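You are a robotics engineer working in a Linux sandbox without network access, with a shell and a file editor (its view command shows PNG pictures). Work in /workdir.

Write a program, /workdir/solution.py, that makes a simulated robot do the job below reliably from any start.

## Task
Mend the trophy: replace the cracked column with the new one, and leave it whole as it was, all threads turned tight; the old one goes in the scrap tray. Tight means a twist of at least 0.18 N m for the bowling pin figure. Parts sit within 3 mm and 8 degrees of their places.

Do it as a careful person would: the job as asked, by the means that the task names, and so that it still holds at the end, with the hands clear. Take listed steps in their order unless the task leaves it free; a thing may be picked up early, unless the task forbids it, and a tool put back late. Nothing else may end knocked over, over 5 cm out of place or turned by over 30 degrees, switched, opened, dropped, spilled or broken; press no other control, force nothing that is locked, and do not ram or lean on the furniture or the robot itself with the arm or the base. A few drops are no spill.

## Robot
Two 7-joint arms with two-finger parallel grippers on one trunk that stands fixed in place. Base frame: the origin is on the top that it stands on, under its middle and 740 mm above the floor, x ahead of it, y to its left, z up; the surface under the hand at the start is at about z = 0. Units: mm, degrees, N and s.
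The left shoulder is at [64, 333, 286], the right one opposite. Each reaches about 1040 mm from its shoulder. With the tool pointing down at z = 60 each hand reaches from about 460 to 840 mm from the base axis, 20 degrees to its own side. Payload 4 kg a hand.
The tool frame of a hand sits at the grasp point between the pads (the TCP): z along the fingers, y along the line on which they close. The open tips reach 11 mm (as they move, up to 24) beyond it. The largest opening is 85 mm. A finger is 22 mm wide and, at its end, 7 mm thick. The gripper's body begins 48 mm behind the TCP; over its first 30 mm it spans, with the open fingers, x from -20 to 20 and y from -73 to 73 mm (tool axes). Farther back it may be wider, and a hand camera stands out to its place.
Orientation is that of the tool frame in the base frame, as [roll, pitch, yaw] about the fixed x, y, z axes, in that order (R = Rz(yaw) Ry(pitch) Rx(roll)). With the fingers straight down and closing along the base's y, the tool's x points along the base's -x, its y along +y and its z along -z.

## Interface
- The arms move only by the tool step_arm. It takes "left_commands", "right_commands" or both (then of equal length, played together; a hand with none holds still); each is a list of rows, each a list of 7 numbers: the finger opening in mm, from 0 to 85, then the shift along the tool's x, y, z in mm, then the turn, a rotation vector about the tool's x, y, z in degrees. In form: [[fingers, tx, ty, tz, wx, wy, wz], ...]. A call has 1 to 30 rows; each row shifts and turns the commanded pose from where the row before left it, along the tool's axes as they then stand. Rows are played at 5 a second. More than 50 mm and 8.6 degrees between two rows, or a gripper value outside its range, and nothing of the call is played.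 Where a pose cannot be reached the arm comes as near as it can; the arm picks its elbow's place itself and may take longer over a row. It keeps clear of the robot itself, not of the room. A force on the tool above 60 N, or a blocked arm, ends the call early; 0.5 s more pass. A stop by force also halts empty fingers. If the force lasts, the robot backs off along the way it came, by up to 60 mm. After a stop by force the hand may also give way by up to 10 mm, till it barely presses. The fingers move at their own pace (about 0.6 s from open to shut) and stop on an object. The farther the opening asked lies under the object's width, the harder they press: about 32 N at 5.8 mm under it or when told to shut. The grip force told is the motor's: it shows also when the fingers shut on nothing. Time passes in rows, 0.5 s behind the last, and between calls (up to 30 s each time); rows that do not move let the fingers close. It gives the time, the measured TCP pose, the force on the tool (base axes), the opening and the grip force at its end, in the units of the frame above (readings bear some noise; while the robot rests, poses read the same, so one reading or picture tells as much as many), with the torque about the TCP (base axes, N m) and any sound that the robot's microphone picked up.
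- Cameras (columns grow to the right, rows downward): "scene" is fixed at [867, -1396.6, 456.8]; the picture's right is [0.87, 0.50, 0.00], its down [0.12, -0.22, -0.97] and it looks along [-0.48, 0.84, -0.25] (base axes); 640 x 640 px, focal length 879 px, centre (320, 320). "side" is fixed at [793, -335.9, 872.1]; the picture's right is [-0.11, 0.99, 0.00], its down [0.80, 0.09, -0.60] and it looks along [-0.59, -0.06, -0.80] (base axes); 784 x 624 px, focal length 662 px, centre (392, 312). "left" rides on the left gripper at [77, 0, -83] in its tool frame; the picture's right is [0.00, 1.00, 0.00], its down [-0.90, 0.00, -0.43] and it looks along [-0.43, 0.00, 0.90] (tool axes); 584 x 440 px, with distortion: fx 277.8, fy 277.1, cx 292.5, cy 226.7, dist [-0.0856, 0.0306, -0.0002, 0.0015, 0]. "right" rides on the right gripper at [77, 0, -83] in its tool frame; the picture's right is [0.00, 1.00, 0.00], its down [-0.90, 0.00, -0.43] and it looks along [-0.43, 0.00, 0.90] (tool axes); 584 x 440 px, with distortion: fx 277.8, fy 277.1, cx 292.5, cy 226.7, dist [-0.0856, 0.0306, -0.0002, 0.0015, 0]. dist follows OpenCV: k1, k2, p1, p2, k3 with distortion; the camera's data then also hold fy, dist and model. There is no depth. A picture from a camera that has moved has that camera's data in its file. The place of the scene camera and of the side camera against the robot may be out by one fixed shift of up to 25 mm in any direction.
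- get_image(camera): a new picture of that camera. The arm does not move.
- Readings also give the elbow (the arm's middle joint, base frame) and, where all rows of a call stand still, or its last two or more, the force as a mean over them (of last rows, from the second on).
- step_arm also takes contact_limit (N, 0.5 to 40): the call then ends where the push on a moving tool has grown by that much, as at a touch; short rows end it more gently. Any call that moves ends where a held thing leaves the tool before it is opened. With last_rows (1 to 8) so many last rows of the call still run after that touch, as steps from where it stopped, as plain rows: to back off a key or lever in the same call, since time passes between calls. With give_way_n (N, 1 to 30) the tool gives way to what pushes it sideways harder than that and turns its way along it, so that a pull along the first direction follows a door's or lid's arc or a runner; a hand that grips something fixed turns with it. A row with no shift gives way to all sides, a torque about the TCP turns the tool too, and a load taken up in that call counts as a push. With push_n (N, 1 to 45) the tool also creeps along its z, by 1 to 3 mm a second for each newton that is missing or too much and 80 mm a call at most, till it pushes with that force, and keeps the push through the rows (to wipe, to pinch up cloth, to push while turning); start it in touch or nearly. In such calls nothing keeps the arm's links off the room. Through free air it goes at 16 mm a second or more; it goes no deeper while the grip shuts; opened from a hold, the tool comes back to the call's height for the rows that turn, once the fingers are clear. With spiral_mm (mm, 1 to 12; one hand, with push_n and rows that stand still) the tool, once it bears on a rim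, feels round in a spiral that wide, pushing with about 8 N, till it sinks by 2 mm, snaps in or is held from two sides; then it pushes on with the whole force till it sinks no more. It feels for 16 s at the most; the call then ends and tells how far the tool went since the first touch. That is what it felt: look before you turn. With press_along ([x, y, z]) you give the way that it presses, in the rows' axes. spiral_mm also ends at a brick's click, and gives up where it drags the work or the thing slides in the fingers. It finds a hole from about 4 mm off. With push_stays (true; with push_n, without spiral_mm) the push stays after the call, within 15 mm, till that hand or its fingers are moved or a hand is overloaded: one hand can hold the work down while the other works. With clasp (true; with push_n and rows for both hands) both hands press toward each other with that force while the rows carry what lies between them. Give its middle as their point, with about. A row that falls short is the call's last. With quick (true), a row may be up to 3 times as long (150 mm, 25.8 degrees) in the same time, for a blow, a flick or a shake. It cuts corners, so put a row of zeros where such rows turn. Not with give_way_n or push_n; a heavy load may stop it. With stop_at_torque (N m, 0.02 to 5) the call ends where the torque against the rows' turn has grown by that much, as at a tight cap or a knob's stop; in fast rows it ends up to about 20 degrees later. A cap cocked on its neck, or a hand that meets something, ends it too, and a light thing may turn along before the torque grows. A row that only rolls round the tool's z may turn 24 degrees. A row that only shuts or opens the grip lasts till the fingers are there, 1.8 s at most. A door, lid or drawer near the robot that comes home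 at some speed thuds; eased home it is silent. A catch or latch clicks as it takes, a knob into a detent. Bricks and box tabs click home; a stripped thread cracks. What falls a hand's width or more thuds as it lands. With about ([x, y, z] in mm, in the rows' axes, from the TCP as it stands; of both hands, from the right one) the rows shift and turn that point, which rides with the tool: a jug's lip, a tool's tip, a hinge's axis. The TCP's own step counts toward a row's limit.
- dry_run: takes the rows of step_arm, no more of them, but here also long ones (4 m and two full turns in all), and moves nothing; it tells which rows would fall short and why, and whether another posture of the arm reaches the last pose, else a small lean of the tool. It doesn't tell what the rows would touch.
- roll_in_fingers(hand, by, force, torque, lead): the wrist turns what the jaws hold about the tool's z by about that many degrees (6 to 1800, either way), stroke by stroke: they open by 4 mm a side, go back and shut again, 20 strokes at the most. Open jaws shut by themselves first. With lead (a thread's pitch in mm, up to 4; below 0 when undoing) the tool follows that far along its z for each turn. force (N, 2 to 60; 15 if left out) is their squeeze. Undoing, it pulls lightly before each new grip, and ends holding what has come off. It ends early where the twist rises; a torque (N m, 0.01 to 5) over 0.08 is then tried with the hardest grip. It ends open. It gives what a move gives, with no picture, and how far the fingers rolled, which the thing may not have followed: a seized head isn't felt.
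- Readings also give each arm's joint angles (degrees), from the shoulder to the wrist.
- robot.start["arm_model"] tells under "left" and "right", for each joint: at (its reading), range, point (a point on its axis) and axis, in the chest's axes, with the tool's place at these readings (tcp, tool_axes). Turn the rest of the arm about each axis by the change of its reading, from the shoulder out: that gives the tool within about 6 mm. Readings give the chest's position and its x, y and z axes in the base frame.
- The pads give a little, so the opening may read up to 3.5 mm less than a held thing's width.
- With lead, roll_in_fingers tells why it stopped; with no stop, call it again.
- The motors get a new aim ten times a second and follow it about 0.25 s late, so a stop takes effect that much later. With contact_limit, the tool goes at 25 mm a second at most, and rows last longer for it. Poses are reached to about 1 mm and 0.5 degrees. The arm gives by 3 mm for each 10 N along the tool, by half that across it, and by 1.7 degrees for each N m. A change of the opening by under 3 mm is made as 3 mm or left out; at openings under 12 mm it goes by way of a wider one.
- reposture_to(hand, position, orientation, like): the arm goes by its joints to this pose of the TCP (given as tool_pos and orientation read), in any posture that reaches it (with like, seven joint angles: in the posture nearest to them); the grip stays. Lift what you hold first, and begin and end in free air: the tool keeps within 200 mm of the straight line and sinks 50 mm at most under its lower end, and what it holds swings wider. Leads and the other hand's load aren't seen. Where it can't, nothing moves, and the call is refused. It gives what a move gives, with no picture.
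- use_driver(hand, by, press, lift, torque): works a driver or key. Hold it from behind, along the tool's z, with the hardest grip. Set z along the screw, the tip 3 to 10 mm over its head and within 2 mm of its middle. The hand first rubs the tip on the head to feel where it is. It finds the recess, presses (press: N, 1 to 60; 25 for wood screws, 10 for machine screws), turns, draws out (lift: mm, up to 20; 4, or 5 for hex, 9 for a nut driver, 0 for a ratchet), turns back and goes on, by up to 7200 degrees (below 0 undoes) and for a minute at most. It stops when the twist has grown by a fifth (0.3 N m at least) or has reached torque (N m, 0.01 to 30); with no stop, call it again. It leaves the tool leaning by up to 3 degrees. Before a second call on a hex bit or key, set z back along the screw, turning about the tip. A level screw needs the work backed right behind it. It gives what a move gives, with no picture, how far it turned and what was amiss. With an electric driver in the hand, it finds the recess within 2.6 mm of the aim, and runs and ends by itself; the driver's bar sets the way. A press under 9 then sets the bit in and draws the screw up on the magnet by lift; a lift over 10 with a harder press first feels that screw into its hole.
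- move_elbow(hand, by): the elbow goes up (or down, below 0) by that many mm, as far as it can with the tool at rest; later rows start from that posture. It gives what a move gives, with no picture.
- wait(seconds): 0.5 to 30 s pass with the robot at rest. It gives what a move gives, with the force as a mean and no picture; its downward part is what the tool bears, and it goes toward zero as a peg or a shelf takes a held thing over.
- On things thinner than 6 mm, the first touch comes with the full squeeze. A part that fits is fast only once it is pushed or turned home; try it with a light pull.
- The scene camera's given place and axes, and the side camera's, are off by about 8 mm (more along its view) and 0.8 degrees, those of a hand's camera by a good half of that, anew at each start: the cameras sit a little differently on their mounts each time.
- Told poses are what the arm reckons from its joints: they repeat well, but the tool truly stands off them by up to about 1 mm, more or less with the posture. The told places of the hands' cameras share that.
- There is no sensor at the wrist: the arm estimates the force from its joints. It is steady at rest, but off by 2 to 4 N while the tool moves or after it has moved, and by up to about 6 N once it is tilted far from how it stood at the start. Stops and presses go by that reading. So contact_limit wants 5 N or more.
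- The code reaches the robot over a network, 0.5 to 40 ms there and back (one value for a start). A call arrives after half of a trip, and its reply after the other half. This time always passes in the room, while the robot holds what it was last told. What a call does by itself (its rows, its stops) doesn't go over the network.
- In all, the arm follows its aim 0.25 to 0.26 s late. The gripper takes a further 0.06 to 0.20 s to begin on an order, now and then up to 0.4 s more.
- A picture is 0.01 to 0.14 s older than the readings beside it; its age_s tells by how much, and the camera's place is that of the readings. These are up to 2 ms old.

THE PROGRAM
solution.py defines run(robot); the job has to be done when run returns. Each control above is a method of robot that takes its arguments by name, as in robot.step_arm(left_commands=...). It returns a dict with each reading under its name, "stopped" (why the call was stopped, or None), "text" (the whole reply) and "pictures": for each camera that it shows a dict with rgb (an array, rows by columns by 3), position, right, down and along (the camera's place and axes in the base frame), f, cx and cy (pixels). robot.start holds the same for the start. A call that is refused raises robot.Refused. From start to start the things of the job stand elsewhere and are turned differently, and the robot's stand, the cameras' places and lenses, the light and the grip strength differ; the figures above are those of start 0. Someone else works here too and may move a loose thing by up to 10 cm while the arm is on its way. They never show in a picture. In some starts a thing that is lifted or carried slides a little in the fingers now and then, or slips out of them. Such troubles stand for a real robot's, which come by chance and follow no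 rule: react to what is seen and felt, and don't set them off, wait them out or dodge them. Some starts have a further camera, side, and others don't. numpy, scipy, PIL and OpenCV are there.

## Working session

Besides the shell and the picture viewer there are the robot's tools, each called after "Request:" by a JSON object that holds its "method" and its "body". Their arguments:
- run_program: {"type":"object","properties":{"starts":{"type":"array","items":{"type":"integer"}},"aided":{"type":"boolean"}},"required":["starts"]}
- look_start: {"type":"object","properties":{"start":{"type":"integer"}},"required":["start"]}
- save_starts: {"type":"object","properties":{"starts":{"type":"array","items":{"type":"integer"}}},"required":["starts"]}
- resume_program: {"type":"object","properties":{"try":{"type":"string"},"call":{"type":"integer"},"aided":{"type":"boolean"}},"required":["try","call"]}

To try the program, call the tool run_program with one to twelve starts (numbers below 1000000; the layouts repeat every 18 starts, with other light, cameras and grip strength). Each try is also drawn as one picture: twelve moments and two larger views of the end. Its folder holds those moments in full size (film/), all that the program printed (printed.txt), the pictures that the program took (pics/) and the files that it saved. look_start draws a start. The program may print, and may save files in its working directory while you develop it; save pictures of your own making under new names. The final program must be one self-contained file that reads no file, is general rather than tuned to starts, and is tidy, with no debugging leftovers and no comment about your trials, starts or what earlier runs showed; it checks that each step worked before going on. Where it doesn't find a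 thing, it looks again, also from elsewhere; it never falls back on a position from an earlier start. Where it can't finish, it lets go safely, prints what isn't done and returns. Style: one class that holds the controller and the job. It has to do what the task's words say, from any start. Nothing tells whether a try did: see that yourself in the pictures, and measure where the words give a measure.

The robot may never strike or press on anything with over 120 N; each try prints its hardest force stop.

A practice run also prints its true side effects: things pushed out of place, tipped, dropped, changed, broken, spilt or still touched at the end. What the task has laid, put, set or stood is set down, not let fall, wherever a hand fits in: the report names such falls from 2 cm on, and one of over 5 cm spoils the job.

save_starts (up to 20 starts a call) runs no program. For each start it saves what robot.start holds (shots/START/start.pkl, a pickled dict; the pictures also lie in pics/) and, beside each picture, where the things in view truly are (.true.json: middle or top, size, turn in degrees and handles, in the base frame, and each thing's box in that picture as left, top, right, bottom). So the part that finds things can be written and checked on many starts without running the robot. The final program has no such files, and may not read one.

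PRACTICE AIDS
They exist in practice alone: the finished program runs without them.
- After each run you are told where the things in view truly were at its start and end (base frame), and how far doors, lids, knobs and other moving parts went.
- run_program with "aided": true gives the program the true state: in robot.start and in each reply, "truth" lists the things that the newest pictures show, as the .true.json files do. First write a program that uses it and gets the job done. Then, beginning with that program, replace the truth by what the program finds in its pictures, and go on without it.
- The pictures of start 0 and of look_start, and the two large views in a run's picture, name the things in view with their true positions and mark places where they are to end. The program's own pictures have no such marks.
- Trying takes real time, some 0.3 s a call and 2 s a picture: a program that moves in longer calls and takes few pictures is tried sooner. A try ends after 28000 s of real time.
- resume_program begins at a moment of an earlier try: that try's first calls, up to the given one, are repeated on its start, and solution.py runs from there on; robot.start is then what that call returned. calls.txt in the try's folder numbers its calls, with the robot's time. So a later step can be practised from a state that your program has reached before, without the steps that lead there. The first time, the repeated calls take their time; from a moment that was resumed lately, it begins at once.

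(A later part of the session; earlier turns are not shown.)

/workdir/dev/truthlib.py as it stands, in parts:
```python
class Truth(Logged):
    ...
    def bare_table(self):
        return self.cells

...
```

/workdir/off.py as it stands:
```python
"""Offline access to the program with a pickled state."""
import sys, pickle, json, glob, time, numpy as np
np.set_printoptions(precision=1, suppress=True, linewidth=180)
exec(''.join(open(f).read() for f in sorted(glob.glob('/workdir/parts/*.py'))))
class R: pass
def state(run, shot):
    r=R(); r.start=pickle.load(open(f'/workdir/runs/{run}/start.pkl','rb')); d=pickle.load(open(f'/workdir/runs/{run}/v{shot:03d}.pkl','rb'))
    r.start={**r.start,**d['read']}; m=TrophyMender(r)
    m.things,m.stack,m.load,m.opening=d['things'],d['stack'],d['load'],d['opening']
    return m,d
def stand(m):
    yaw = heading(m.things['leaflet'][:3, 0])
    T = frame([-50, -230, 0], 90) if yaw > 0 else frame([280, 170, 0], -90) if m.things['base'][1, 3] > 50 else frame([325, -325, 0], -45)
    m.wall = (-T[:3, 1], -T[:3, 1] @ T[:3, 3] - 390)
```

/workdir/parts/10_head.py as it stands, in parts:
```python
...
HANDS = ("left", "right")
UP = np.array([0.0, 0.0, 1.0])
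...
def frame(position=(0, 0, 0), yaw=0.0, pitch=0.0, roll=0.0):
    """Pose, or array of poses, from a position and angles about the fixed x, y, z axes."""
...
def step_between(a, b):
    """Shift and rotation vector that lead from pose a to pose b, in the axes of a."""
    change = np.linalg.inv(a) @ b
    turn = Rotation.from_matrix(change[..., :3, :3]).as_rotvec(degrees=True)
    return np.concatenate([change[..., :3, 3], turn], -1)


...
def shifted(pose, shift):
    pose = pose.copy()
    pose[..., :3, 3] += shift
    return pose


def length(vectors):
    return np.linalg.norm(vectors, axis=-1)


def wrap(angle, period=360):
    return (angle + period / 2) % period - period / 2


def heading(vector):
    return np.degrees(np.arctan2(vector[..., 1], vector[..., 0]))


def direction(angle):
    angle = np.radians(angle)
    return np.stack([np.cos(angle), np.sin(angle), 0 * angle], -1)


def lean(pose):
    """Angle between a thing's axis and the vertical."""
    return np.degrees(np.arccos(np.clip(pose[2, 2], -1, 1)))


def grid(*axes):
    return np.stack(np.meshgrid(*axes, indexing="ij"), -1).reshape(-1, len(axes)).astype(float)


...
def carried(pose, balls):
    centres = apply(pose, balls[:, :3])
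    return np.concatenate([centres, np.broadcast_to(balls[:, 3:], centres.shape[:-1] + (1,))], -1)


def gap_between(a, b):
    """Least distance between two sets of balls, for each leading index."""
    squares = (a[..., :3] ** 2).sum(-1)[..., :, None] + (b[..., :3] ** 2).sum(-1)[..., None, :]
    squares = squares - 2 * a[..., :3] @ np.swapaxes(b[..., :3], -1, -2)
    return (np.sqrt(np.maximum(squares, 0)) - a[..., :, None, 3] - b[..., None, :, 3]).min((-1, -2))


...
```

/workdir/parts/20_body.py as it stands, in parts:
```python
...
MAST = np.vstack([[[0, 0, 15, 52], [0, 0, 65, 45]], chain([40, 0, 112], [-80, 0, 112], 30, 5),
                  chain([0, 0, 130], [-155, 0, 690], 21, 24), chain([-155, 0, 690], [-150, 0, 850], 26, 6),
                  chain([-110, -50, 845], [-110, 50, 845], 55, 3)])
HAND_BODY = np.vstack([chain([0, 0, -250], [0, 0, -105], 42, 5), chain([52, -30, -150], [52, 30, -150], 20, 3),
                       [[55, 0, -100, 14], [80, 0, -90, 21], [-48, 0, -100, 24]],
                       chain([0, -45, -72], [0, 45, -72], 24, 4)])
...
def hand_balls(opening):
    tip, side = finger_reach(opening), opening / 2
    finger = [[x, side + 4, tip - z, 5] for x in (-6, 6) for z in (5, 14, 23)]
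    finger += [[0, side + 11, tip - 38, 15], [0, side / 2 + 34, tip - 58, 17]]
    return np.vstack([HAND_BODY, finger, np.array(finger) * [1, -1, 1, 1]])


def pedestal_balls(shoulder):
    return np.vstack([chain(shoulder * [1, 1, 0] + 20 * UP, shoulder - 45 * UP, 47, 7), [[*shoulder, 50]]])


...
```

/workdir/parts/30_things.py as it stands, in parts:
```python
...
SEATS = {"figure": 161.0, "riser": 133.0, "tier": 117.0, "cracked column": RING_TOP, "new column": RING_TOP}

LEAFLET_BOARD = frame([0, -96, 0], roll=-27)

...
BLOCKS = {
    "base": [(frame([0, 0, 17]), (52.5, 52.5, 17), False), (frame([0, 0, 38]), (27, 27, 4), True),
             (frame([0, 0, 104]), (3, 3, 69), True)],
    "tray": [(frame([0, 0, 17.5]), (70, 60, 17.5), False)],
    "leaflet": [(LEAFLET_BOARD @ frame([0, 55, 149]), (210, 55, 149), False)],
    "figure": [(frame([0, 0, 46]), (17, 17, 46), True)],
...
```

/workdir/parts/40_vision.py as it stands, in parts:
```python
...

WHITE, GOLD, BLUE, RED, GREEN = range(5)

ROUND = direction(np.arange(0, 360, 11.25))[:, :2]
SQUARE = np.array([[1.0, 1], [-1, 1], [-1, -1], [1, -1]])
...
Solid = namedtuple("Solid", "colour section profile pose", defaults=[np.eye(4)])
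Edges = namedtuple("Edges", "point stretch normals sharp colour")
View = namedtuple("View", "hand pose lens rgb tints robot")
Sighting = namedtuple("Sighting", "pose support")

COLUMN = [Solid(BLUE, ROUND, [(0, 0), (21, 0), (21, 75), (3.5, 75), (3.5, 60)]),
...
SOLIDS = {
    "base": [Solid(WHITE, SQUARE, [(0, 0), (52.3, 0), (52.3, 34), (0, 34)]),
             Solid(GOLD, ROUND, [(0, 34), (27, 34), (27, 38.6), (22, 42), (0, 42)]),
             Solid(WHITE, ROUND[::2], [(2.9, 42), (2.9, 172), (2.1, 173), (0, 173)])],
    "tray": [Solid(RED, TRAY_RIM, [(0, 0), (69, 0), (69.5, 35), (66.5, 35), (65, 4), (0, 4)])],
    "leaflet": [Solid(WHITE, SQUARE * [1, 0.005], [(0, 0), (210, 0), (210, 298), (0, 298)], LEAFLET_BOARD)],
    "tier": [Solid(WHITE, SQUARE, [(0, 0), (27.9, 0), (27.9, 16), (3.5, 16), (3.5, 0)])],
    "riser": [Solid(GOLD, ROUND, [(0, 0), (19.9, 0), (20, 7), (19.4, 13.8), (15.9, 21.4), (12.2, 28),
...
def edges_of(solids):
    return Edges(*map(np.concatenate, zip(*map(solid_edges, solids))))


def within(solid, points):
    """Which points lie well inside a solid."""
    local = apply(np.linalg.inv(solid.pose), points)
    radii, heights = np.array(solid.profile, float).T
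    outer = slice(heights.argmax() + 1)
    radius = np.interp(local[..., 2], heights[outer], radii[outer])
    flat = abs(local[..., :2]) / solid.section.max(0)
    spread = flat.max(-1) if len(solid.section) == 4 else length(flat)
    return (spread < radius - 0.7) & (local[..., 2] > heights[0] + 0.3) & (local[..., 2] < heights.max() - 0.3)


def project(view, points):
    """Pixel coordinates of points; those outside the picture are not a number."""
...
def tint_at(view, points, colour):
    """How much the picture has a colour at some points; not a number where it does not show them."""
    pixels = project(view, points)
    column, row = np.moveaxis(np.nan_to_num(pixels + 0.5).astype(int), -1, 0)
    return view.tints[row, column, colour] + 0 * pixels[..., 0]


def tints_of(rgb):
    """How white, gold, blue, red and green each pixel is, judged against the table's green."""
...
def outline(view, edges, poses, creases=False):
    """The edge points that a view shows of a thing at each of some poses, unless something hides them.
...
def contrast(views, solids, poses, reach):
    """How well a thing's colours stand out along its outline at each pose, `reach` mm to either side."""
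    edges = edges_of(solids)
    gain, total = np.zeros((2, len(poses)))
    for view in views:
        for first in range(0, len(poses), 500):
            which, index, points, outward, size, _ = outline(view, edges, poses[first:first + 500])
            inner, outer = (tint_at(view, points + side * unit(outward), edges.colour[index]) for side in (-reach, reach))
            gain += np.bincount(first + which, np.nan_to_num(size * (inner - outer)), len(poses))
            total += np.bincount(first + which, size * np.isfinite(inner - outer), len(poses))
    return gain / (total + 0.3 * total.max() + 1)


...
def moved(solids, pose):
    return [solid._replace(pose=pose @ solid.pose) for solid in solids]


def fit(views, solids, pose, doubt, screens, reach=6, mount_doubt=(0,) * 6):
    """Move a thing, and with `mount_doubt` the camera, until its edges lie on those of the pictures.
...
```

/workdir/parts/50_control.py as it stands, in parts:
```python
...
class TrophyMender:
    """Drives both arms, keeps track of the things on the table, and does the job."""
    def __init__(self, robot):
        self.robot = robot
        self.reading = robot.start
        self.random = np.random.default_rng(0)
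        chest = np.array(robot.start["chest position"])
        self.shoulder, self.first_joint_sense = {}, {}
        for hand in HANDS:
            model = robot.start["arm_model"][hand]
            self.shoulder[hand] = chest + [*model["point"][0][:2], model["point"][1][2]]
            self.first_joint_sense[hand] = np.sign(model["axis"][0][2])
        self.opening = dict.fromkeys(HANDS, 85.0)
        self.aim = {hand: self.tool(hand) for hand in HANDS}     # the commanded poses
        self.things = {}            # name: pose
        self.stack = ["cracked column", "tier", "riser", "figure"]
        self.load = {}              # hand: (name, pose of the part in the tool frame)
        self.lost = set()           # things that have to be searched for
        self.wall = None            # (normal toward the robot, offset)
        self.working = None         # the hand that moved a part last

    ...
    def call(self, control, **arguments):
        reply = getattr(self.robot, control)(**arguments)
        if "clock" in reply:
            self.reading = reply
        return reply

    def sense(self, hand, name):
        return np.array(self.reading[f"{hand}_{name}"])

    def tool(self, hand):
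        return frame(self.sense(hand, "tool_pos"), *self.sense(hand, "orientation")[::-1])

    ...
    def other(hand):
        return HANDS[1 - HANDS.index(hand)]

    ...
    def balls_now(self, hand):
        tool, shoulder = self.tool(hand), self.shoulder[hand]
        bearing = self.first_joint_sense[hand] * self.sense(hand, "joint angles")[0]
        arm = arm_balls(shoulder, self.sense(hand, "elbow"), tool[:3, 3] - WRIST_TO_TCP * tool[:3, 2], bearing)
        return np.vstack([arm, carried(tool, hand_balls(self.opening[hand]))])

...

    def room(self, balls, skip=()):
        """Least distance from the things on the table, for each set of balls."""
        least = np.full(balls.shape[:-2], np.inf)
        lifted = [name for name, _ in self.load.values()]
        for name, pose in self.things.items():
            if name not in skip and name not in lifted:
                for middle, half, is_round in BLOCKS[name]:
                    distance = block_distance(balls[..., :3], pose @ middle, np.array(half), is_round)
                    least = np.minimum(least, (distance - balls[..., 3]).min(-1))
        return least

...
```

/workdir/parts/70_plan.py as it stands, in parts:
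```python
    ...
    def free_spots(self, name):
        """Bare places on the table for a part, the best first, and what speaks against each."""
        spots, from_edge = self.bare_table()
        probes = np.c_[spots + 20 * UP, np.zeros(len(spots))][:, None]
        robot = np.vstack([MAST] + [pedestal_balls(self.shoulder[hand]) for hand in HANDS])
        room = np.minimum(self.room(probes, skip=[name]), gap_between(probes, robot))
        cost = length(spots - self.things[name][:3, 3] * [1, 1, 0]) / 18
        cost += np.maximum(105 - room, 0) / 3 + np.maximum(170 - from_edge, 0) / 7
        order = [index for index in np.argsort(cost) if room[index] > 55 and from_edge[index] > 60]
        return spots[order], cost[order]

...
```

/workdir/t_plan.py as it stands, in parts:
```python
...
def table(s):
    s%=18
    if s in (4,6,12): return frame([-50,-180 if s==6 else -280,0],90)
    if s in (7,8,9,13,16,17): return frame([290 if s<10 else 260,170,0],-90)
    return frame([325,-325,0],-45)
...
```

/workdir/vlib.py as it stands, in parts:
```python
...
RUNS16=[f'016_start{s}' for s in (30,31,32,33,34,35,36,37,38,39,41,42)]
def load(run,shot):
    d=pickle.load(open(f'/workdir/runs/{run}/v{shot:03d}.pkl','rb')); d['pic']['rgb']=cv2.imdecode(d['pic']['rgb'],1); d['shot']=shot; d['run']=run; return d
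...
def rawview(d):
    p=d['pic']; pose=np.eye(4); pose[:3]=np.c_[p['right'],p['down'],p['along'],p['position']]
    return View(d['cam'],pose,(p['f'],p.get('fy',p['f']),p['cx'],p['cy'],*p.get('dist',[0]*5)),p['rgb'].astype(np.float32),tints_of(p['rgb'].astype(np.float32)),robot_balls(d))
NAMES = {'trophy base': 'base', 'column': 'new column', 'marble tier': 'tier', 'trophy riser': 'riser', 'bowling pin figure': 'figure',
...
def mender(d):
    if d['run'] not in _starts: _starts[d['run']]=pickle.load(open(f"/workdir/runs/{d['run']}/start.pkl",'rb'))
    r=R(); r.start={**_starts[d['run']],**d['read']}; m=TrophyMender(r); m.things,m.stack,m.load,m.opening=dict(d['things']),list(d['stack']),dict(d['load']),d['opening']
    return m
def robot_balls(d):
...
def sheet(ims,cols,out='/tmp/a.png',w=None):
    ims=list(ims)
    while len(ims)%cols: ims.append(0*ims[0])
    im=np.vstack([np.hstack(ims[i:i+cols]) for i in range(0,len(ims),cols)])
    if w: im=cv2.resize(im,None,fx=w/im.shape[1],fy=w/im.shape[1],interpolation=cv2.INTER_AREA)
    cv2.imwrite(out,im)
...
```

```bash
cd /workdir; python3 - <<'EOF'
p='/workdir/parts/30_things.py'; s=open(p).read()
s=s.replace("roll=-27)","roll=-30)").replace("frame([0, 55, 149]), (210, 55, 149)","frame([0, 55, 153]), (210, 55, 153)")
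open(p,'w').write(s)
p='/workdir/parts/40_vision.py'; s=open(p).read()
s=s.replace('''    "leaflet": [Solid(WHITE, SQUARE * [1, 0.005], [(0, 0), (210, 0), (210, 298), (0, 298)], LEAFLET_BOARD)],
''','''    "leaflet": [Solid(WHITE, SQUARE * [1, 0.005], [(0, 0), (210, 0), (210, 306), (0, 306)], LEAFLET_BOARD),
                Solid(WHITE, SQUARE * [1, 0.455], [(0, 0), (210, 0), (210, 1), (0, 1)])],
''').replace('Sighting = namedtuple("Sighting", "pose support")\n','')
s=s.replace('''    return (spread < radius - 0.7)''','''    return (spread < radius - 0.7)''')
open(p,'w').write(s)
p='/workdir/parts/50_control.py'; s=open(p).read()
s=s.replace('''        self.working = None ''','''        self.table = None           # (points of the top, how far each is from its edge, and from all that was on it)
        self.mount = {}             # hand: correction to the told pose of its camera
        self.working = None ''')
open(p,'w').write(s)
EOF
cat > parts/60_perception.py <<'EOF'
    # ------------------------------------------------------------------------------- perception

    def view(self, hand):
        picture = self.call("get_image", camera=hand)["pictures"][hand]
        pose = np.eye(4)
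        pose[:3] = np.c_[picture["right"], picture["down"], picture["along"], picture["position"]]
        lens = (picture["f"], picture.get("fy", picture["f"]), picture["cx"], picture["cy"], *picture.get("dist", [0] * 5))
        rgb = picture["rgb"].astype(np.float32)
        fingers = carried(self.tool(hand), hand_balls(self.sense(hand, "finger_gap"))[len(HAND_BODY):])
        robot = np.vstack([self.fixtures, fingers, self.balls_now(self.other(hand))])
        return View(pose @ self.mount.get(hand, np.eye(4)), lens, rgb, tints_of(rgb), robot)

    def solids(self, name):
        """A thing's solids in its own frame; the base comes with what is stacked on it."""
        if name != "base":
            return SOLIDS[name]
        return SOLIDS[name] + [solid for part, pose in self.stack.items() for solid in moved(SOLIDS[part], pose)]

    def screens(self, name):
        """The solids that may hide some of a thing."""
        poses = {**self.things, **{part: self.tool(hand) @ pose for hand, (part, pose) in self.load.items()}}
        return [solid for other, pose in poses.items() if other not in (name, "tray", *self.lost)
                for solid in moved(self.solids(other), pose)]

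    def search(self, name, views, poses, step, guess=None):
        """Seek a thing near some poses that are `step` mm apart; returns the pose that the views bear out best."""
        solids = self.solids(name)
        middles = (poses @ BLOCKS[name][0][0])[:, :3, 3]
        green = np.array([tint_at(view, middles, GREEN) for view in views])
        room = self.room(np.c_[middles, np.zeros(len(middles))][:, None], [name, "tray", *self.lost])
        poses = poses[(np.nansum(green, 0) < 0.5 * np.isfinite(green).sum(0)) & (room > 5)]
        scores = contrast(views, solids, poses, min(step, 10)) if len(poses) else np.zeros(0)
        starts = [] if guess is None else [guess]
        while len(starts) < 4 and scores.max(initial=0) > 0.05:
            starts.append(poses[scores.argmax()])
            scores[(length(poses[:, :3, 3] - starts[-1][:3, 3]) < 3 * step) & (poses[:, :3, 2] @ starts[-1][:3, 2] > 0.9)] = 0
        best = (FOUND, None)
        for start in starts:
            pose, support, _ = fit(views, solids, start, (step, step, 0, 0, 0, 5 * (name in SQUARE_THINGS)), self.screens(name))
            best = max(best, (support, pose), key=lambda sighting: sighting[0])
        return best[1]
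EOF
grep -n "self.stack\|pedestal_balls" parts/*.py | cut -c1-170
```

```text
parts/20_body.py:28:def pedestal_balls(shoulder):
parts/50_control.py:21:        self.stack = ["cracked column", "tier", "riser", "figure"]
parts/50_control.py:101:        fixed = np.vstack([MAST, pedestal_balls(self.shoulder[self.other(hand)]), avoid])
parts/50_control.py:103:        robot = np.min([gap_between(moving, fixed), gap_between(gripper, pedestal_balls(shoulder)),
parts/60_perception.py:17:        return SOLIDS[name] + [solid for part, pose in self.stack.items() for solid in moved(SOLIDS[part], pose)]
parts/70_plan.py:13:        skip = [name] + {"rod": ["base"] + self.stack, "tray": ["tray"]}.get(where, [])
parts/70_plan.py:56:        robot = np.vstack([MAST] + [pedestal_balls(self.shoulder[hand]) for hand in HANDS])
parts/70_plan.py:100:            slack = self.slack(hand, self.poses_of(hand, states), 45, None, ["base"] + self.stack, MAST[:1]).min(0)
parts/80_job.py:4:        if name in self.stack:
parts/80_job.py:15:        height = self.clearing_height(name, name in self.stack)
parts/80_job.py:40:        start, height = self.aim[hand], self.clearing_height(name, name in self.stack)
parts/80_job.py:46:        if name in self.stack:
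parts/80_job.py:47:            self.stack.remove(name)
parts/80_job.py:59:        self.rise(hand, self.clearing_height(name, name in self.stack))
parts/80_job.py:109:            self.stack.append(name)
```

```bash
cd /workdir; cat > parts/60_perception.py <<'EOF'
    # ------------------------------------------------------------------------------- perception

    def view(self, hand):
        picture = self.call("get_image", camera=hand)["pictures"][hand]
        pose = np.eye(4)
        pose[:3] = np.c_[picture["right"], picture["down"], picture["along"], picture["position"]]
        lens = (picture["f"], picture.get("fy", picture["f"]), picture["cx"], picture["cy"], *picture.get("dist", [0] * 5))
        rgb = picture["rgb"].astype(np.float32)
        fingers = carried(self.tool(hand), hand_balls(self.sense(hand, "finger_gap"))[len(HAND_BODY):])
        robot = np.vstack([self.fixtures, fingers, self.balls_now(self.other(hand))])
        return View(pose @ self.mount.get(hand, np.eye(4)), lens, rgb, tints_of(rgb), robot)

    def group(self, name):
        """A thing and what rides on it."""
        return [name] + self.stack * (name == "base")

    def solids(self, name):
        own = np.linalg.inv(self.things[name])
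        return [solid for part in self.group(name) for solid in moved(SOLIDS[part], own @ self.things[part])]

    def screens(self, name):
        """The solids that may hide some of a thing."""
        poses = {**self.standing(), **{part: self.tool(hand) @ pose for hand, (part, pose) in self.load.items()}}
        return [solid for other, pose in poses.items() if other not in self.group(name) + ["tray", "leaflet"]
                for solid in moved(SOLIDS[other], pose)]

    def record(self, name, pose):
        change = pose @ np.linalg.inv(self.things[name])
        for part in self.group(name):
            self.things[part] = change @ self.things[part]
        self.lost.discard(name)

    def search(self, name, views, poses, step, guesses=()):
        """Seek a thing at some guesses and among poses that are `step` mm apart, and record it if it is found."""
        solids, screens = self.solids(name), self.screens(name)
        middles = (poses @ BLOCKS[name][0][0])[:, :3, 3]
        tints = np.array([tint_at(view, middles[:, None], np.arange(5)) for view in views])
        likely = np.nansum(tints[..., GREEN], 0) < 0.5 * np.isfinite(tints[..., GREEN]).sum(0)
        likely &= (tints[..., [solid.colour for solid in solids]] > 0.3).any((0, 2))
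        likely &= self.room(np.c_[middles, 0 * middles[:, 0]][:, None], self.group(name) + ["tray"]) > 5
        poses, starts = poses[likely], list(guesses)
        scores = contrast(views, solids, poses, min(step, 10))
        while len(starts) < 4 and scores.max(initial=0) > 0.1:
            starts.append(poses[scores.argmax()])
            scores[(length(poses[:, :3, 3] - starts[-1][:3, 3]) < 3 * step) & (poses[:, :3, 1] @ starts[-1][:3, 1] > -0.5)] = 0
        sightings = []
        for start in starts:
            ground = frame(start[:3, 3])
            turns = name in ("base", "tier", "tray", "leaflet") or lean(start) > 45
            pose, support, _ = fit(views, moved(solids, np.linalg.inv(ground) @ start), ground,
                                   (step, step, 0, 0, 0, 5 * turns), screens)
            sightings.append((support, pose @ np.linalg.inv(ground) @ start))
        support, pose = max(sightings, key=lambda sighting: sighting[0], default=(0, None))
        self.debug = (support, pose, [round(s[0], 2) for s in sightings], len(poses))
        if support > FOUND:
            self.record(name, pose)
        return support > FOUND

    def search_near(self, name, views):
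        """Seek a thing where it should be, and then as far as someone may have moved it."""
        expected = self.things[name]
        turns = name in ("base", "tier", "tray") or lean(expected) > 45
        for reach, step, turn in ((12, 3, 9), (120, 8, 45)):
            steps = grid(*[np.arange(-reach, reach + 1, step)] * 2, np.linspace(-turn, turn, 7) if turns else [0])
            poses = frame(expected[:3, 3] + steps * [1, 1, 0], steps[:, 2]) @ shifted(expected, -expected[:3, 3])
            if self.search(name, views, poses, step, [expected] * (step < 5)):
                return True
        return False

    def look(self, hand, name):
        return self.search_near("base" if name in self.stack else name, [self.view(hand)])

    def look_at_load(self, hand):
        """Measure how the load has slid and tipped in the fingers."""
        name, held = self.load[hand]
        view, screens, tool = self.view(hand), self.screens(name), self.tool(hand)
        sightings = [fit([view], moved(SOLIDS[name], held), shifted(tool, slid * UP), (3, 1, 4, 2, 3, 1), screens)
                     for slid in (0, -4, -8, -12, 4)]
        pose, support, _ = max(sightings, key=lambda sighting: sighting[1])
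        self.debug = (support, step_between(tool, pose), [round(s[1], 2) for s in sightings])
        if support > FOUND:
            self.load[hand] = (name, np.linalg.inv(tool) @ pose @ held)

    def map_table(self, views):
        """Find the green top, and which of it is bare."""
        axis = np.arange(-1400, 1401, 10)
        points = grid(axis, axis, [0])
        green = np.any([tint_at(view, points, GREEN) > 0.5 for view in views], 0).reshape(len(axis), -1)
        green = cv2.morphologyEx(green.astype(np.uint8), cv2.MORPH_OPEN, np.ones((5, 5), np.uint8))
        if not green.any():
            raise RuntimeError("the table is not to be seen")
        labels = cv2.connectedComponents(green)[1]
        green = (labels == np.bincount(labels[labels > 0]).argmax()).astype(np.uint8)
        top = cv2.fillConvexPoly(0 * green, cv2.convexHull(cv2.findNonZero(green)), 1)
        from_edge, from_things = (10 * cv2.distanceTransform(mask, cv2.DIST_L2, 5)[top > 0] for mask in (top, green))
        self.table = Table(points[top.ravel() > 0], from_edge, from_things)

    def find_wall(self):
        """The wall runs along that long edge of the table to which the leaflet has its back."""
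        corners = cv2.boxPoints(cv2.minAreaRect(self.table.points[:, :2].astype(np.float32)))
        along = max(corners[1:3] - corners[:2], key=length)
        normal = direction(heading(along) + 90)
        normal *= -np.sign(normal @ self.things["leaflet"][:3, 1])
        self.wall = (normal, (self.table.points @ normal).min() - 5)

    def places_for(self, name):
        """All the ways that a thing may be on the table, and how far apart they are."""
        points, turns, attitudes = self.table.points, [0], [np.eye(4)]
        if name == "leaflet":
            points = points[~(points % 20).any(1)]
        turns = {"leaflet": np.arange(0, 360, 8), "tray": np.arange(0, 180, 12),
                 "base": np.arange(0, 90, 15), "tier": np.arange(0, 90, 15)}.get(name, [0])
        return frame(points[:, None], turns).reshape(-1, 4, 4)

EOF
python3 - <<'EOF'
p='/workdir/parts/40_vision.py'; s=open(p).read()
s=s.replace('View = namedtuple("View", "hand pose lens rgb tints robot")','View = namedtuple("View", "pose lens rgb tints robot")\nTable = namedtuple("Table", "points from_edge from_things")')
s=s.replace("WHITE, GOLD, BLUE, RED, GREEN = range(5)\n","WHITE, GOLD, BLUE, RED, GREEN = range(5)\nFOUND = 0.3                 # the share of a thing's edges that a picture must bear out\n")
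s=s.replace("0.3 * total.max() + 1","0.3 * total.max(initial=0) + 1")
open(p,'w').write(s)
p='/workdir/parts/50_control.py'; s=open(p).read()
s=s.replace('''        self.things = {}            # name: pose
        self.stack = ["cracked column", "tier", "riser", "figure"]
''','''        self.fixtures = np.vstack([MAST] + [pedestal_balls(self.shoulder[hand]) for hand in HANDS])
        self.stack = ["cracked column", "tier", "riser", "figure"]      # what is on the rod
        self.things = {name: frame([0, 0, SEATS[name] if name in self.stack else 0]) for name in BLOCKS}
''').replace('''        self.lost = set()           # things that have to be searched for''','''        self.lost = set(BLOCKS) - set(self.stack)       # things that have to be searched for''')
s=s.replace("self.table = None           # (points of the top, how far each is from its edge, and from all that was on it)","self.table = None")
s=s.replace('''    def room(self, balls, skip=()):''','''    def standing(self):
        """The poses of the things that are neither lifted nor lost."""
        gone = [name for name, _ in self.load.values()] + [part for name in self.lost for part in self.group(name)]
        return {name: pose for name, pose in self.things.items() if name not in gone}

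    def room(self, balls, skip=()):''').replace('''        lifted = [name for name, _ in self.load.values()]
        for name, pose in self.things.items():
            if name not in skip and name not in lifted:''','''        for name, pose in self.standing().items():
            if name not in skip:''')
open(p,'w').write(s)
p='/workdir/parts/70_plan.py'; s=open(p).read()
s=s.replace('''        spots, from_edge = self.bare_table()
''','''        bare = (self.table.from_things > 35) & ~(self.table.points % 20).any(1)
        spots, from_edge = self.table.points[bare], self.table.from_edge[bare]
''').replace('''        robot = np.vstack([MAST] + [pedestal_balls(self.shoulder[hand]) for hand in HANDS])
''','').replace("gap_between(probes, robot)","gap_between(probes, self.fixtures)")
open(p,'w').write(s)
p='/workdir/vlib.py'; s=open(p).read()
s=s.replace("View(d['cam'],pose","View(pose").replace("d['opening']\n    return m","d['opening']; m.lost=set()\n    return m")
s+='''
def feed(m,d):
    m.reading={**m.robot.start,**d['read']}; m.opening=d['opening']
    m.robot.get_image=lambda camera: {'pictures':{camera:d['pic']}}
def fresh(run):
    r=R(); r.start=pickle.load(open(f'/workdir/runs/{run}/start.pkl','rb')); return TrophyMender(r)
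def viewof(m,d):
    feed(m,d); return m.view(d['cam'])
'''
open(p,'w').write(s)
EOF
cat > t6.py <<'EOF'
from vlib import *
runs=RUNS16+['014_start22','014_start25','014_start27','014_start19','015_start26','015_start28','015_start29']
ims=[]
for run in runs:
    m=fresh(run); ds=[load(run,s) for s in range(1,7)]; t=time.time()
    vs=[viewof(m,d) for d in ds]; m.map_table(vs); K=load(run,9)['known']
    line=run[-2:]
    for n in ('leaflet','tray','base','new column'):
        ok=m.search(n,vs,m.places_for(n),20 if n=='leaflet' else 10)
        e=step_between(K[n],m.things[n]) if n in K else np.zeros(6)
        line+=f" | {n[:4]} {int(ok)} {m.debug[2]} {length(e[:2]):.0f} {wrap(heading(m.things[n][:3,0])-heading(K[n][:3,0]),{'tray':180,'base':90}.get(n,360)) if n in K and 'col' not in n else 0:.0f}"
    m.find_wall(); w=m.wall; m2=fresh(run); m2.things={'leaflet':m.things['leaflet'],**K}; stand(m2)
    print(line, '| wall',round(heading(w[0])-heading(m2.wall[0]),1),round(w[1]-m2.wall[1]),f'{time.time()-t:.0f}s',flush=True)
    im=np.zeros((281,281,3),np.uint8); ij=((m.table.points[:,:2]+1400)/10).astype(int); im[ij[:,0],ij[:,1]]=np.c_[60+0*ij[:,0],np.minimum(m.table.from_things*5,255),0*ij[:,0]]
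    for n in ('leaflet','tray','base','new column'): cv2.circle(im,tuple(((m.things[n][1::-1,3]+1400)/10).astype(int).tolist()),2,(0,0,255),-1)
    ims.append(im[40:-40,30:-30])
sheet(ims,7)
EOF
python3 t6.py
```

```text
30 | leaf 1 [np.float64(0.53), np.float64(0.2), np.float64(0.22), np.float64(0.31)] 5 -0 | tray 1 [np.float64(0.47), np.float64(0.34), np.float64(0.3), np.float64(0.26)] 4 1 | base 1 [np.float64(0.49), np.float64(0.22), np.float64(0.27)] 2 -0 | new  1 [np.float64(0.43)] 5 0 | wall 0.0 55 68s
31 | leaf 1 [np.float64(0.42), np.float64(0.19), np.float64(0.17), np.float64(0.24)] 1 -0 | tray 1 [np.float64(0.48), np.float64(0.31), np.float64(0.23), np.float64(0.21)] 2 0 | base 1 [np.float64(0.47)] 4 -1 | new  1 [np.float64(0.44)] 1 0 | wall 0.0 -5 70s
32 | leaf 1 [np.float64(0.38), np.float64(0.31), np.float64(0.17), np.float64(0.23)] 9 1 | tray 1 [np.float64(0.48), np.float64(0.41), np.float64(0.23), np.float64(0.17)] 4 -1 | base 1 [np.float64(0.5), np.float64(0.33)] 6 -1 | new  1 [np.float64(0.41), np.float64(0.19)] 7 0 | wall 0.0 -103 80s
33 | leaf 1 [np.float64(0.39), np.float64(0.26), np.float64(0.22), np.float64(0.21)] 3 1 | tray 1 [np.float64(0.41), np.float64(0.46), np.float64(0.3), np.float64(0.25)] 29 -90 | base 1 [np.float64(0.46), np.float64(0.27), np.float64(0.27)] 4 1 | new  1 [np.float64(0.51), np.float64(0.19)] 5 0 | wall 0.0 -103 79s
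34 | leaf 1 [np.float64(0.42), np.float64(0.27), np.float64(0.21), np.float64(0.29)] 4 -0 | tray 1 [np.float64(0.49), np.float64(0.37), np.float64(0.27), np.float64(0.45)] 4 -2 | base 1 [np.float64(0.39), np.float64(0.29)] 7 -1 | new  1 [np.float64(0.38)] 2 0 | wall 0.0 25 83s
35 | leaf 0 [np.float64(0.24), np.float64(0.23), np.float64(0.27), np.float64(0.14)] 531 85 | tray 1 [np.float64(0.38), np.float64(0.35), np.float64(0.2), np.float64(0.32)] 7 4 | base 1 [np.float64(0.35), np.float64(0.25)] 4 -13 | new  1 [np.float64(0.17), np.float64(0.34)] 195 0 | wall 0.0 665 79s
36 | leaf 1 [np.float64(0.41), np.float64(0.21), np.float64(0.26), np.float64(0.29)] 5 0 | tray 1 [np.float64(0.49), np.float64(0.34), np.float64(0.19), np.float64(0.16)] 10 -3 | base 1 [np.float64(0.42), np.float64(0.26)] 4 0 | new  1 [np.float64(0.46)] 2 0 | wall 0.0 -96 66s
Still running in the background as job /tmp/bash_jobs.1000/71676713704e (pid 4623).
```

View /tmp/a.png

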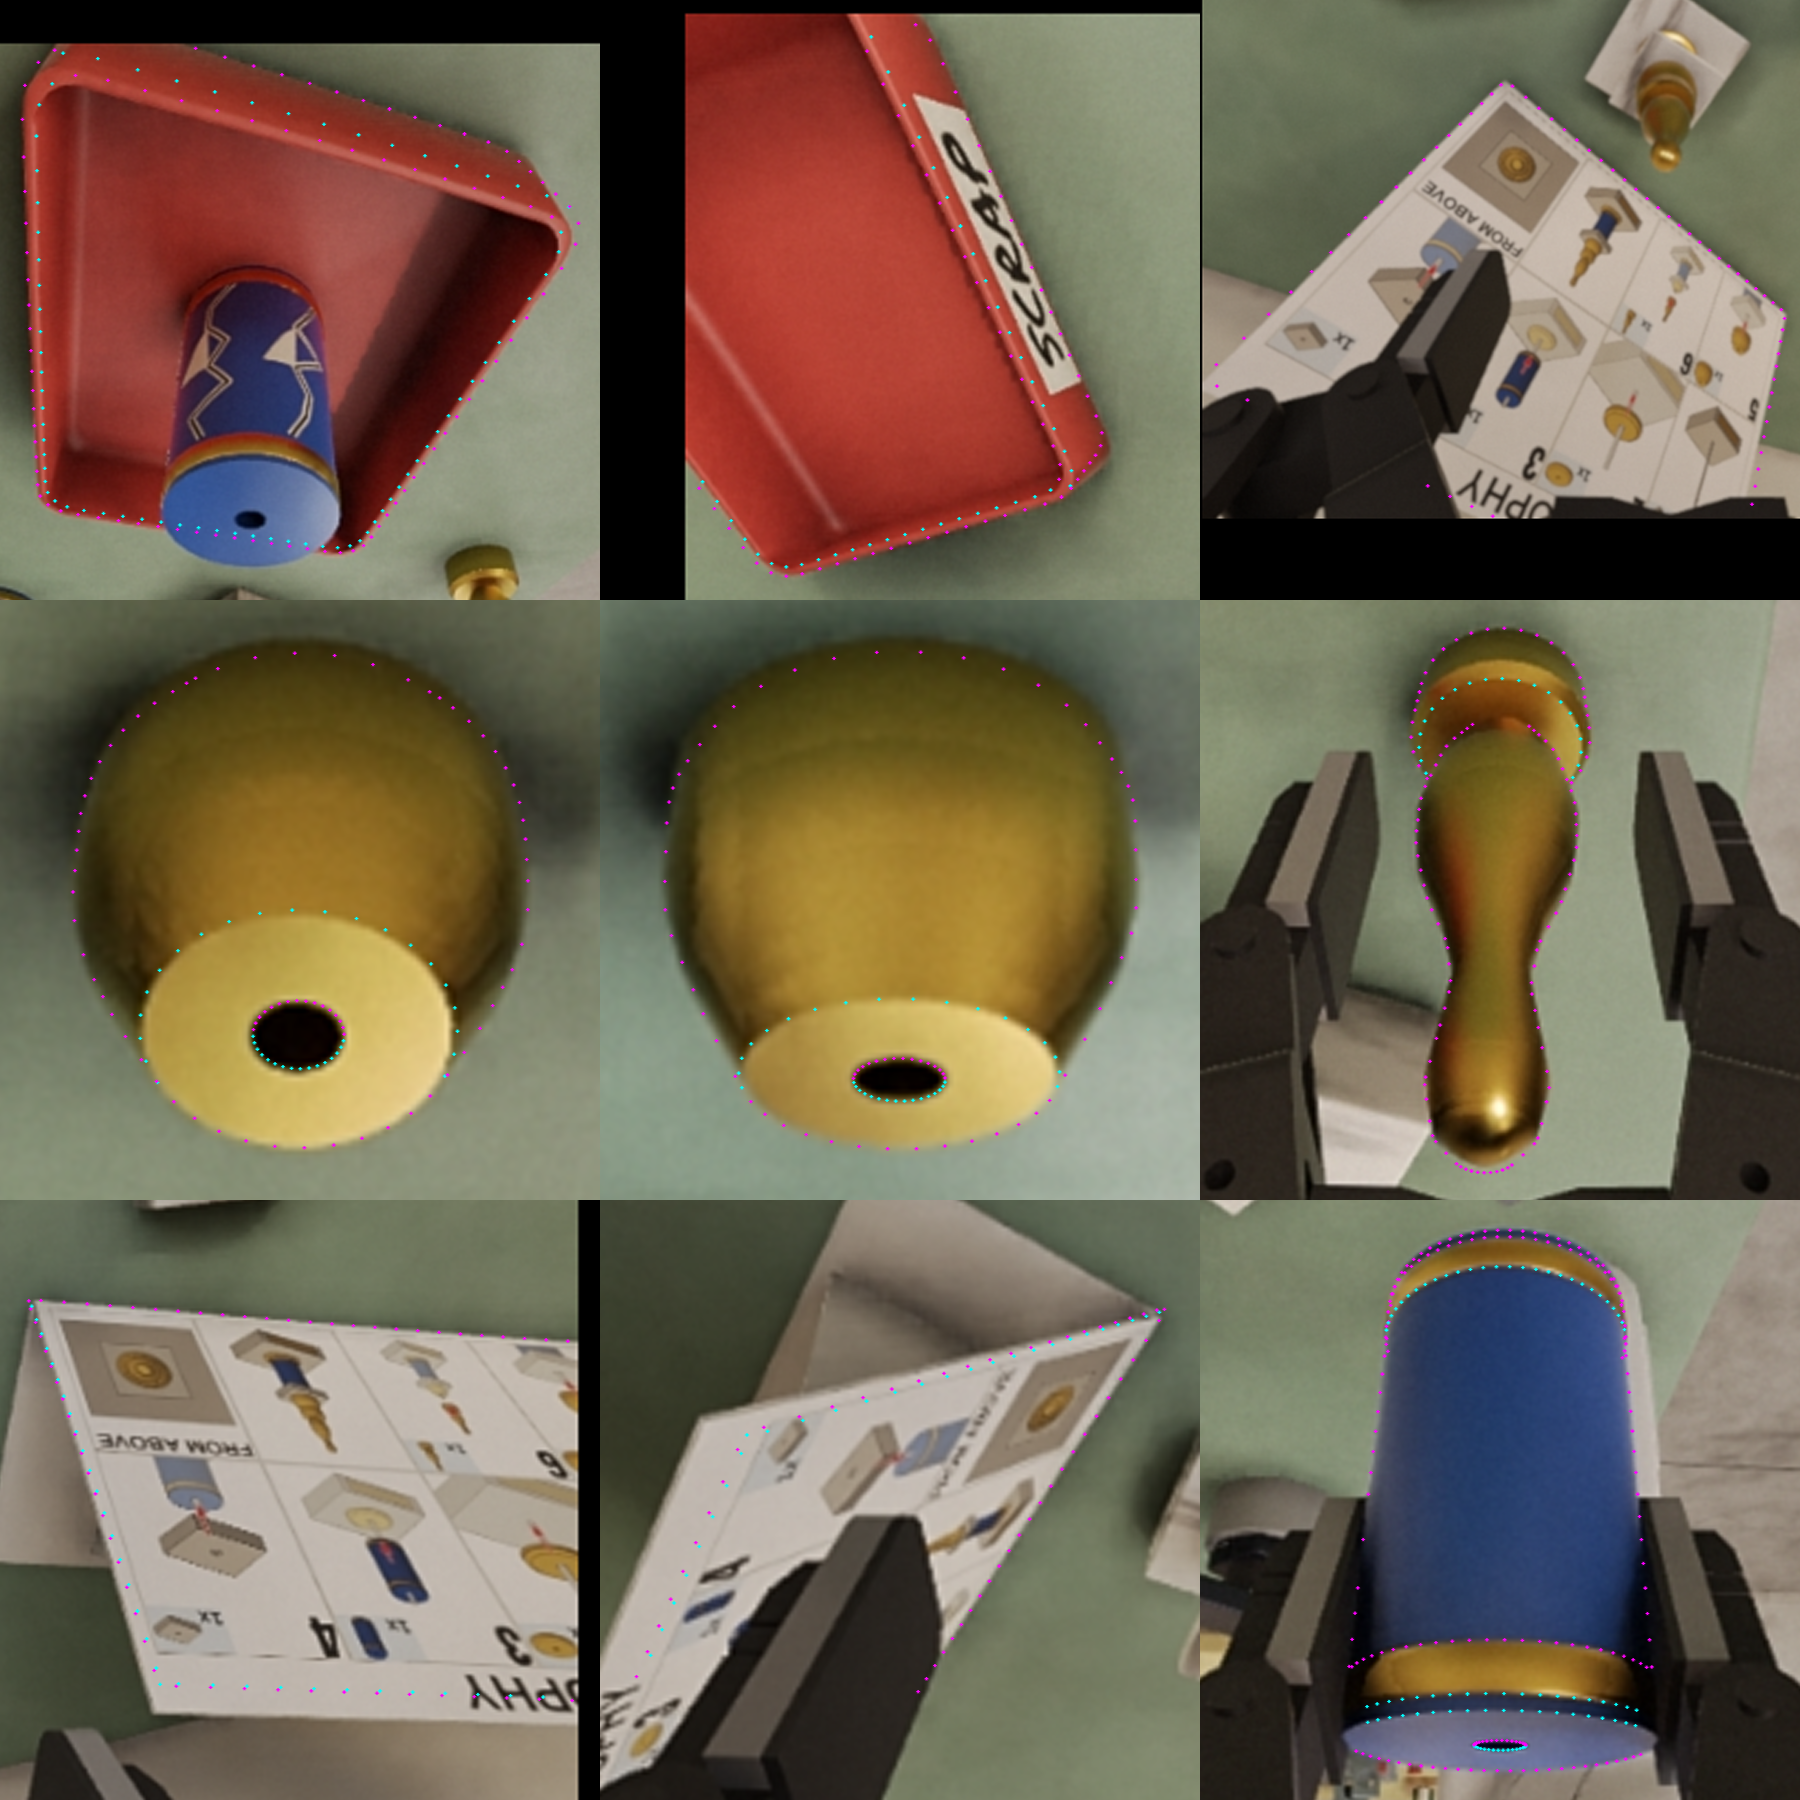

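```bash
cd /workdir; kill -- -$(cat /tmp/bash_jobs.1000/71676713704e/pid); cat > t7.py <<'EOF'
from vlib import *
import cProfile,pstats
run='016_start35'
m=fresh(run); ds=[load(run,s) for s in range(1,7)]
vs=[viewof(m,d) for d in ds]; m.map_table(vs); K=load(run,9)['known']
pr=cProfile.Profile(); pr.enable()
for n in ('leaflet','tray','base','new column'):
    t=time.time(); ok=m.search(n,vs,m.places_for(n),20 if n=='leaflet' else 10); print(n,ok,m.debug[3],time.time()-t,[round(float(contrast(vs,m.solids(n),P[None],r)[0]),2) for P in (K[n],m.debug[1]) for r in (5,10)])
pr.disable(); pstats.Stats(pr).sort_stats('tottime').print_stats(8)
ims=[]
for v in vs:
    im=v.rgb[...,::-1].astype(np.uint8).copy()
    for P,c in ((K['leaflet'],(255,0,255)),):
        _,i,pts,o,s,b=outline(v,edges_of(SOLIDS['leaflet']),P[None])
        for p in project(v,pts):
            if np.isfinite(p[0]): cv2.circle(im,tuple(p.astype(int).tolist()),2,c,-1)
    for p in project(v,m.table.points[m.table.from_edge<12]):
        if np.isfinite(p[0]): cv2.circle(im,tuple(p.astype(int).tolist()),1,(0,255,255),-1)
    ims.append(im)
sheet(ims,3)
EOF
python3 t7.py | cut -c1-150
```

```text
leaflet False 56921 27.301846027374268 [0.12, 0.29, 0.1, 0.14]
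tray True 3270 1.5468637943267822 [0.12, 0.36, 0.24, 0.32]
base True 20874 51.79143047332764 [0.13, 0.26, 0.13, 0.27]
new column True 268 1.3066661357879639 [0.09, 0.2, 0.06, 0.08]
         937041 function calls in 82.042 seconds

   Ordered by: internal time
   List reduced from 230 to 8 due to restriction <8>

   ncalls  tottime  percall  cumtime  percall filename:lineno(function)
    26139   24.090    0.001   24.090    0.001 {method 'reduce' of 'numpy.ufunc' objects}
     1512   15.936    0.011   56.102    0.037 <string>:356(outline)
     1512   14.241    0.009   14.241    0.009 {built-in method numpy._core._multiarray_umath.c_einsum}
     3878    7.733    0.002    8.115    0.002 <string>:322(project)
     2599    2.960    0.001   12.684    0.005 <string>:336(tint_at)
     5727    2.100    0.000   11.933    0.002 <string>:281(unit)
       20    1.838    0.092   77.228    3.861 <string>:374(contrast)
```

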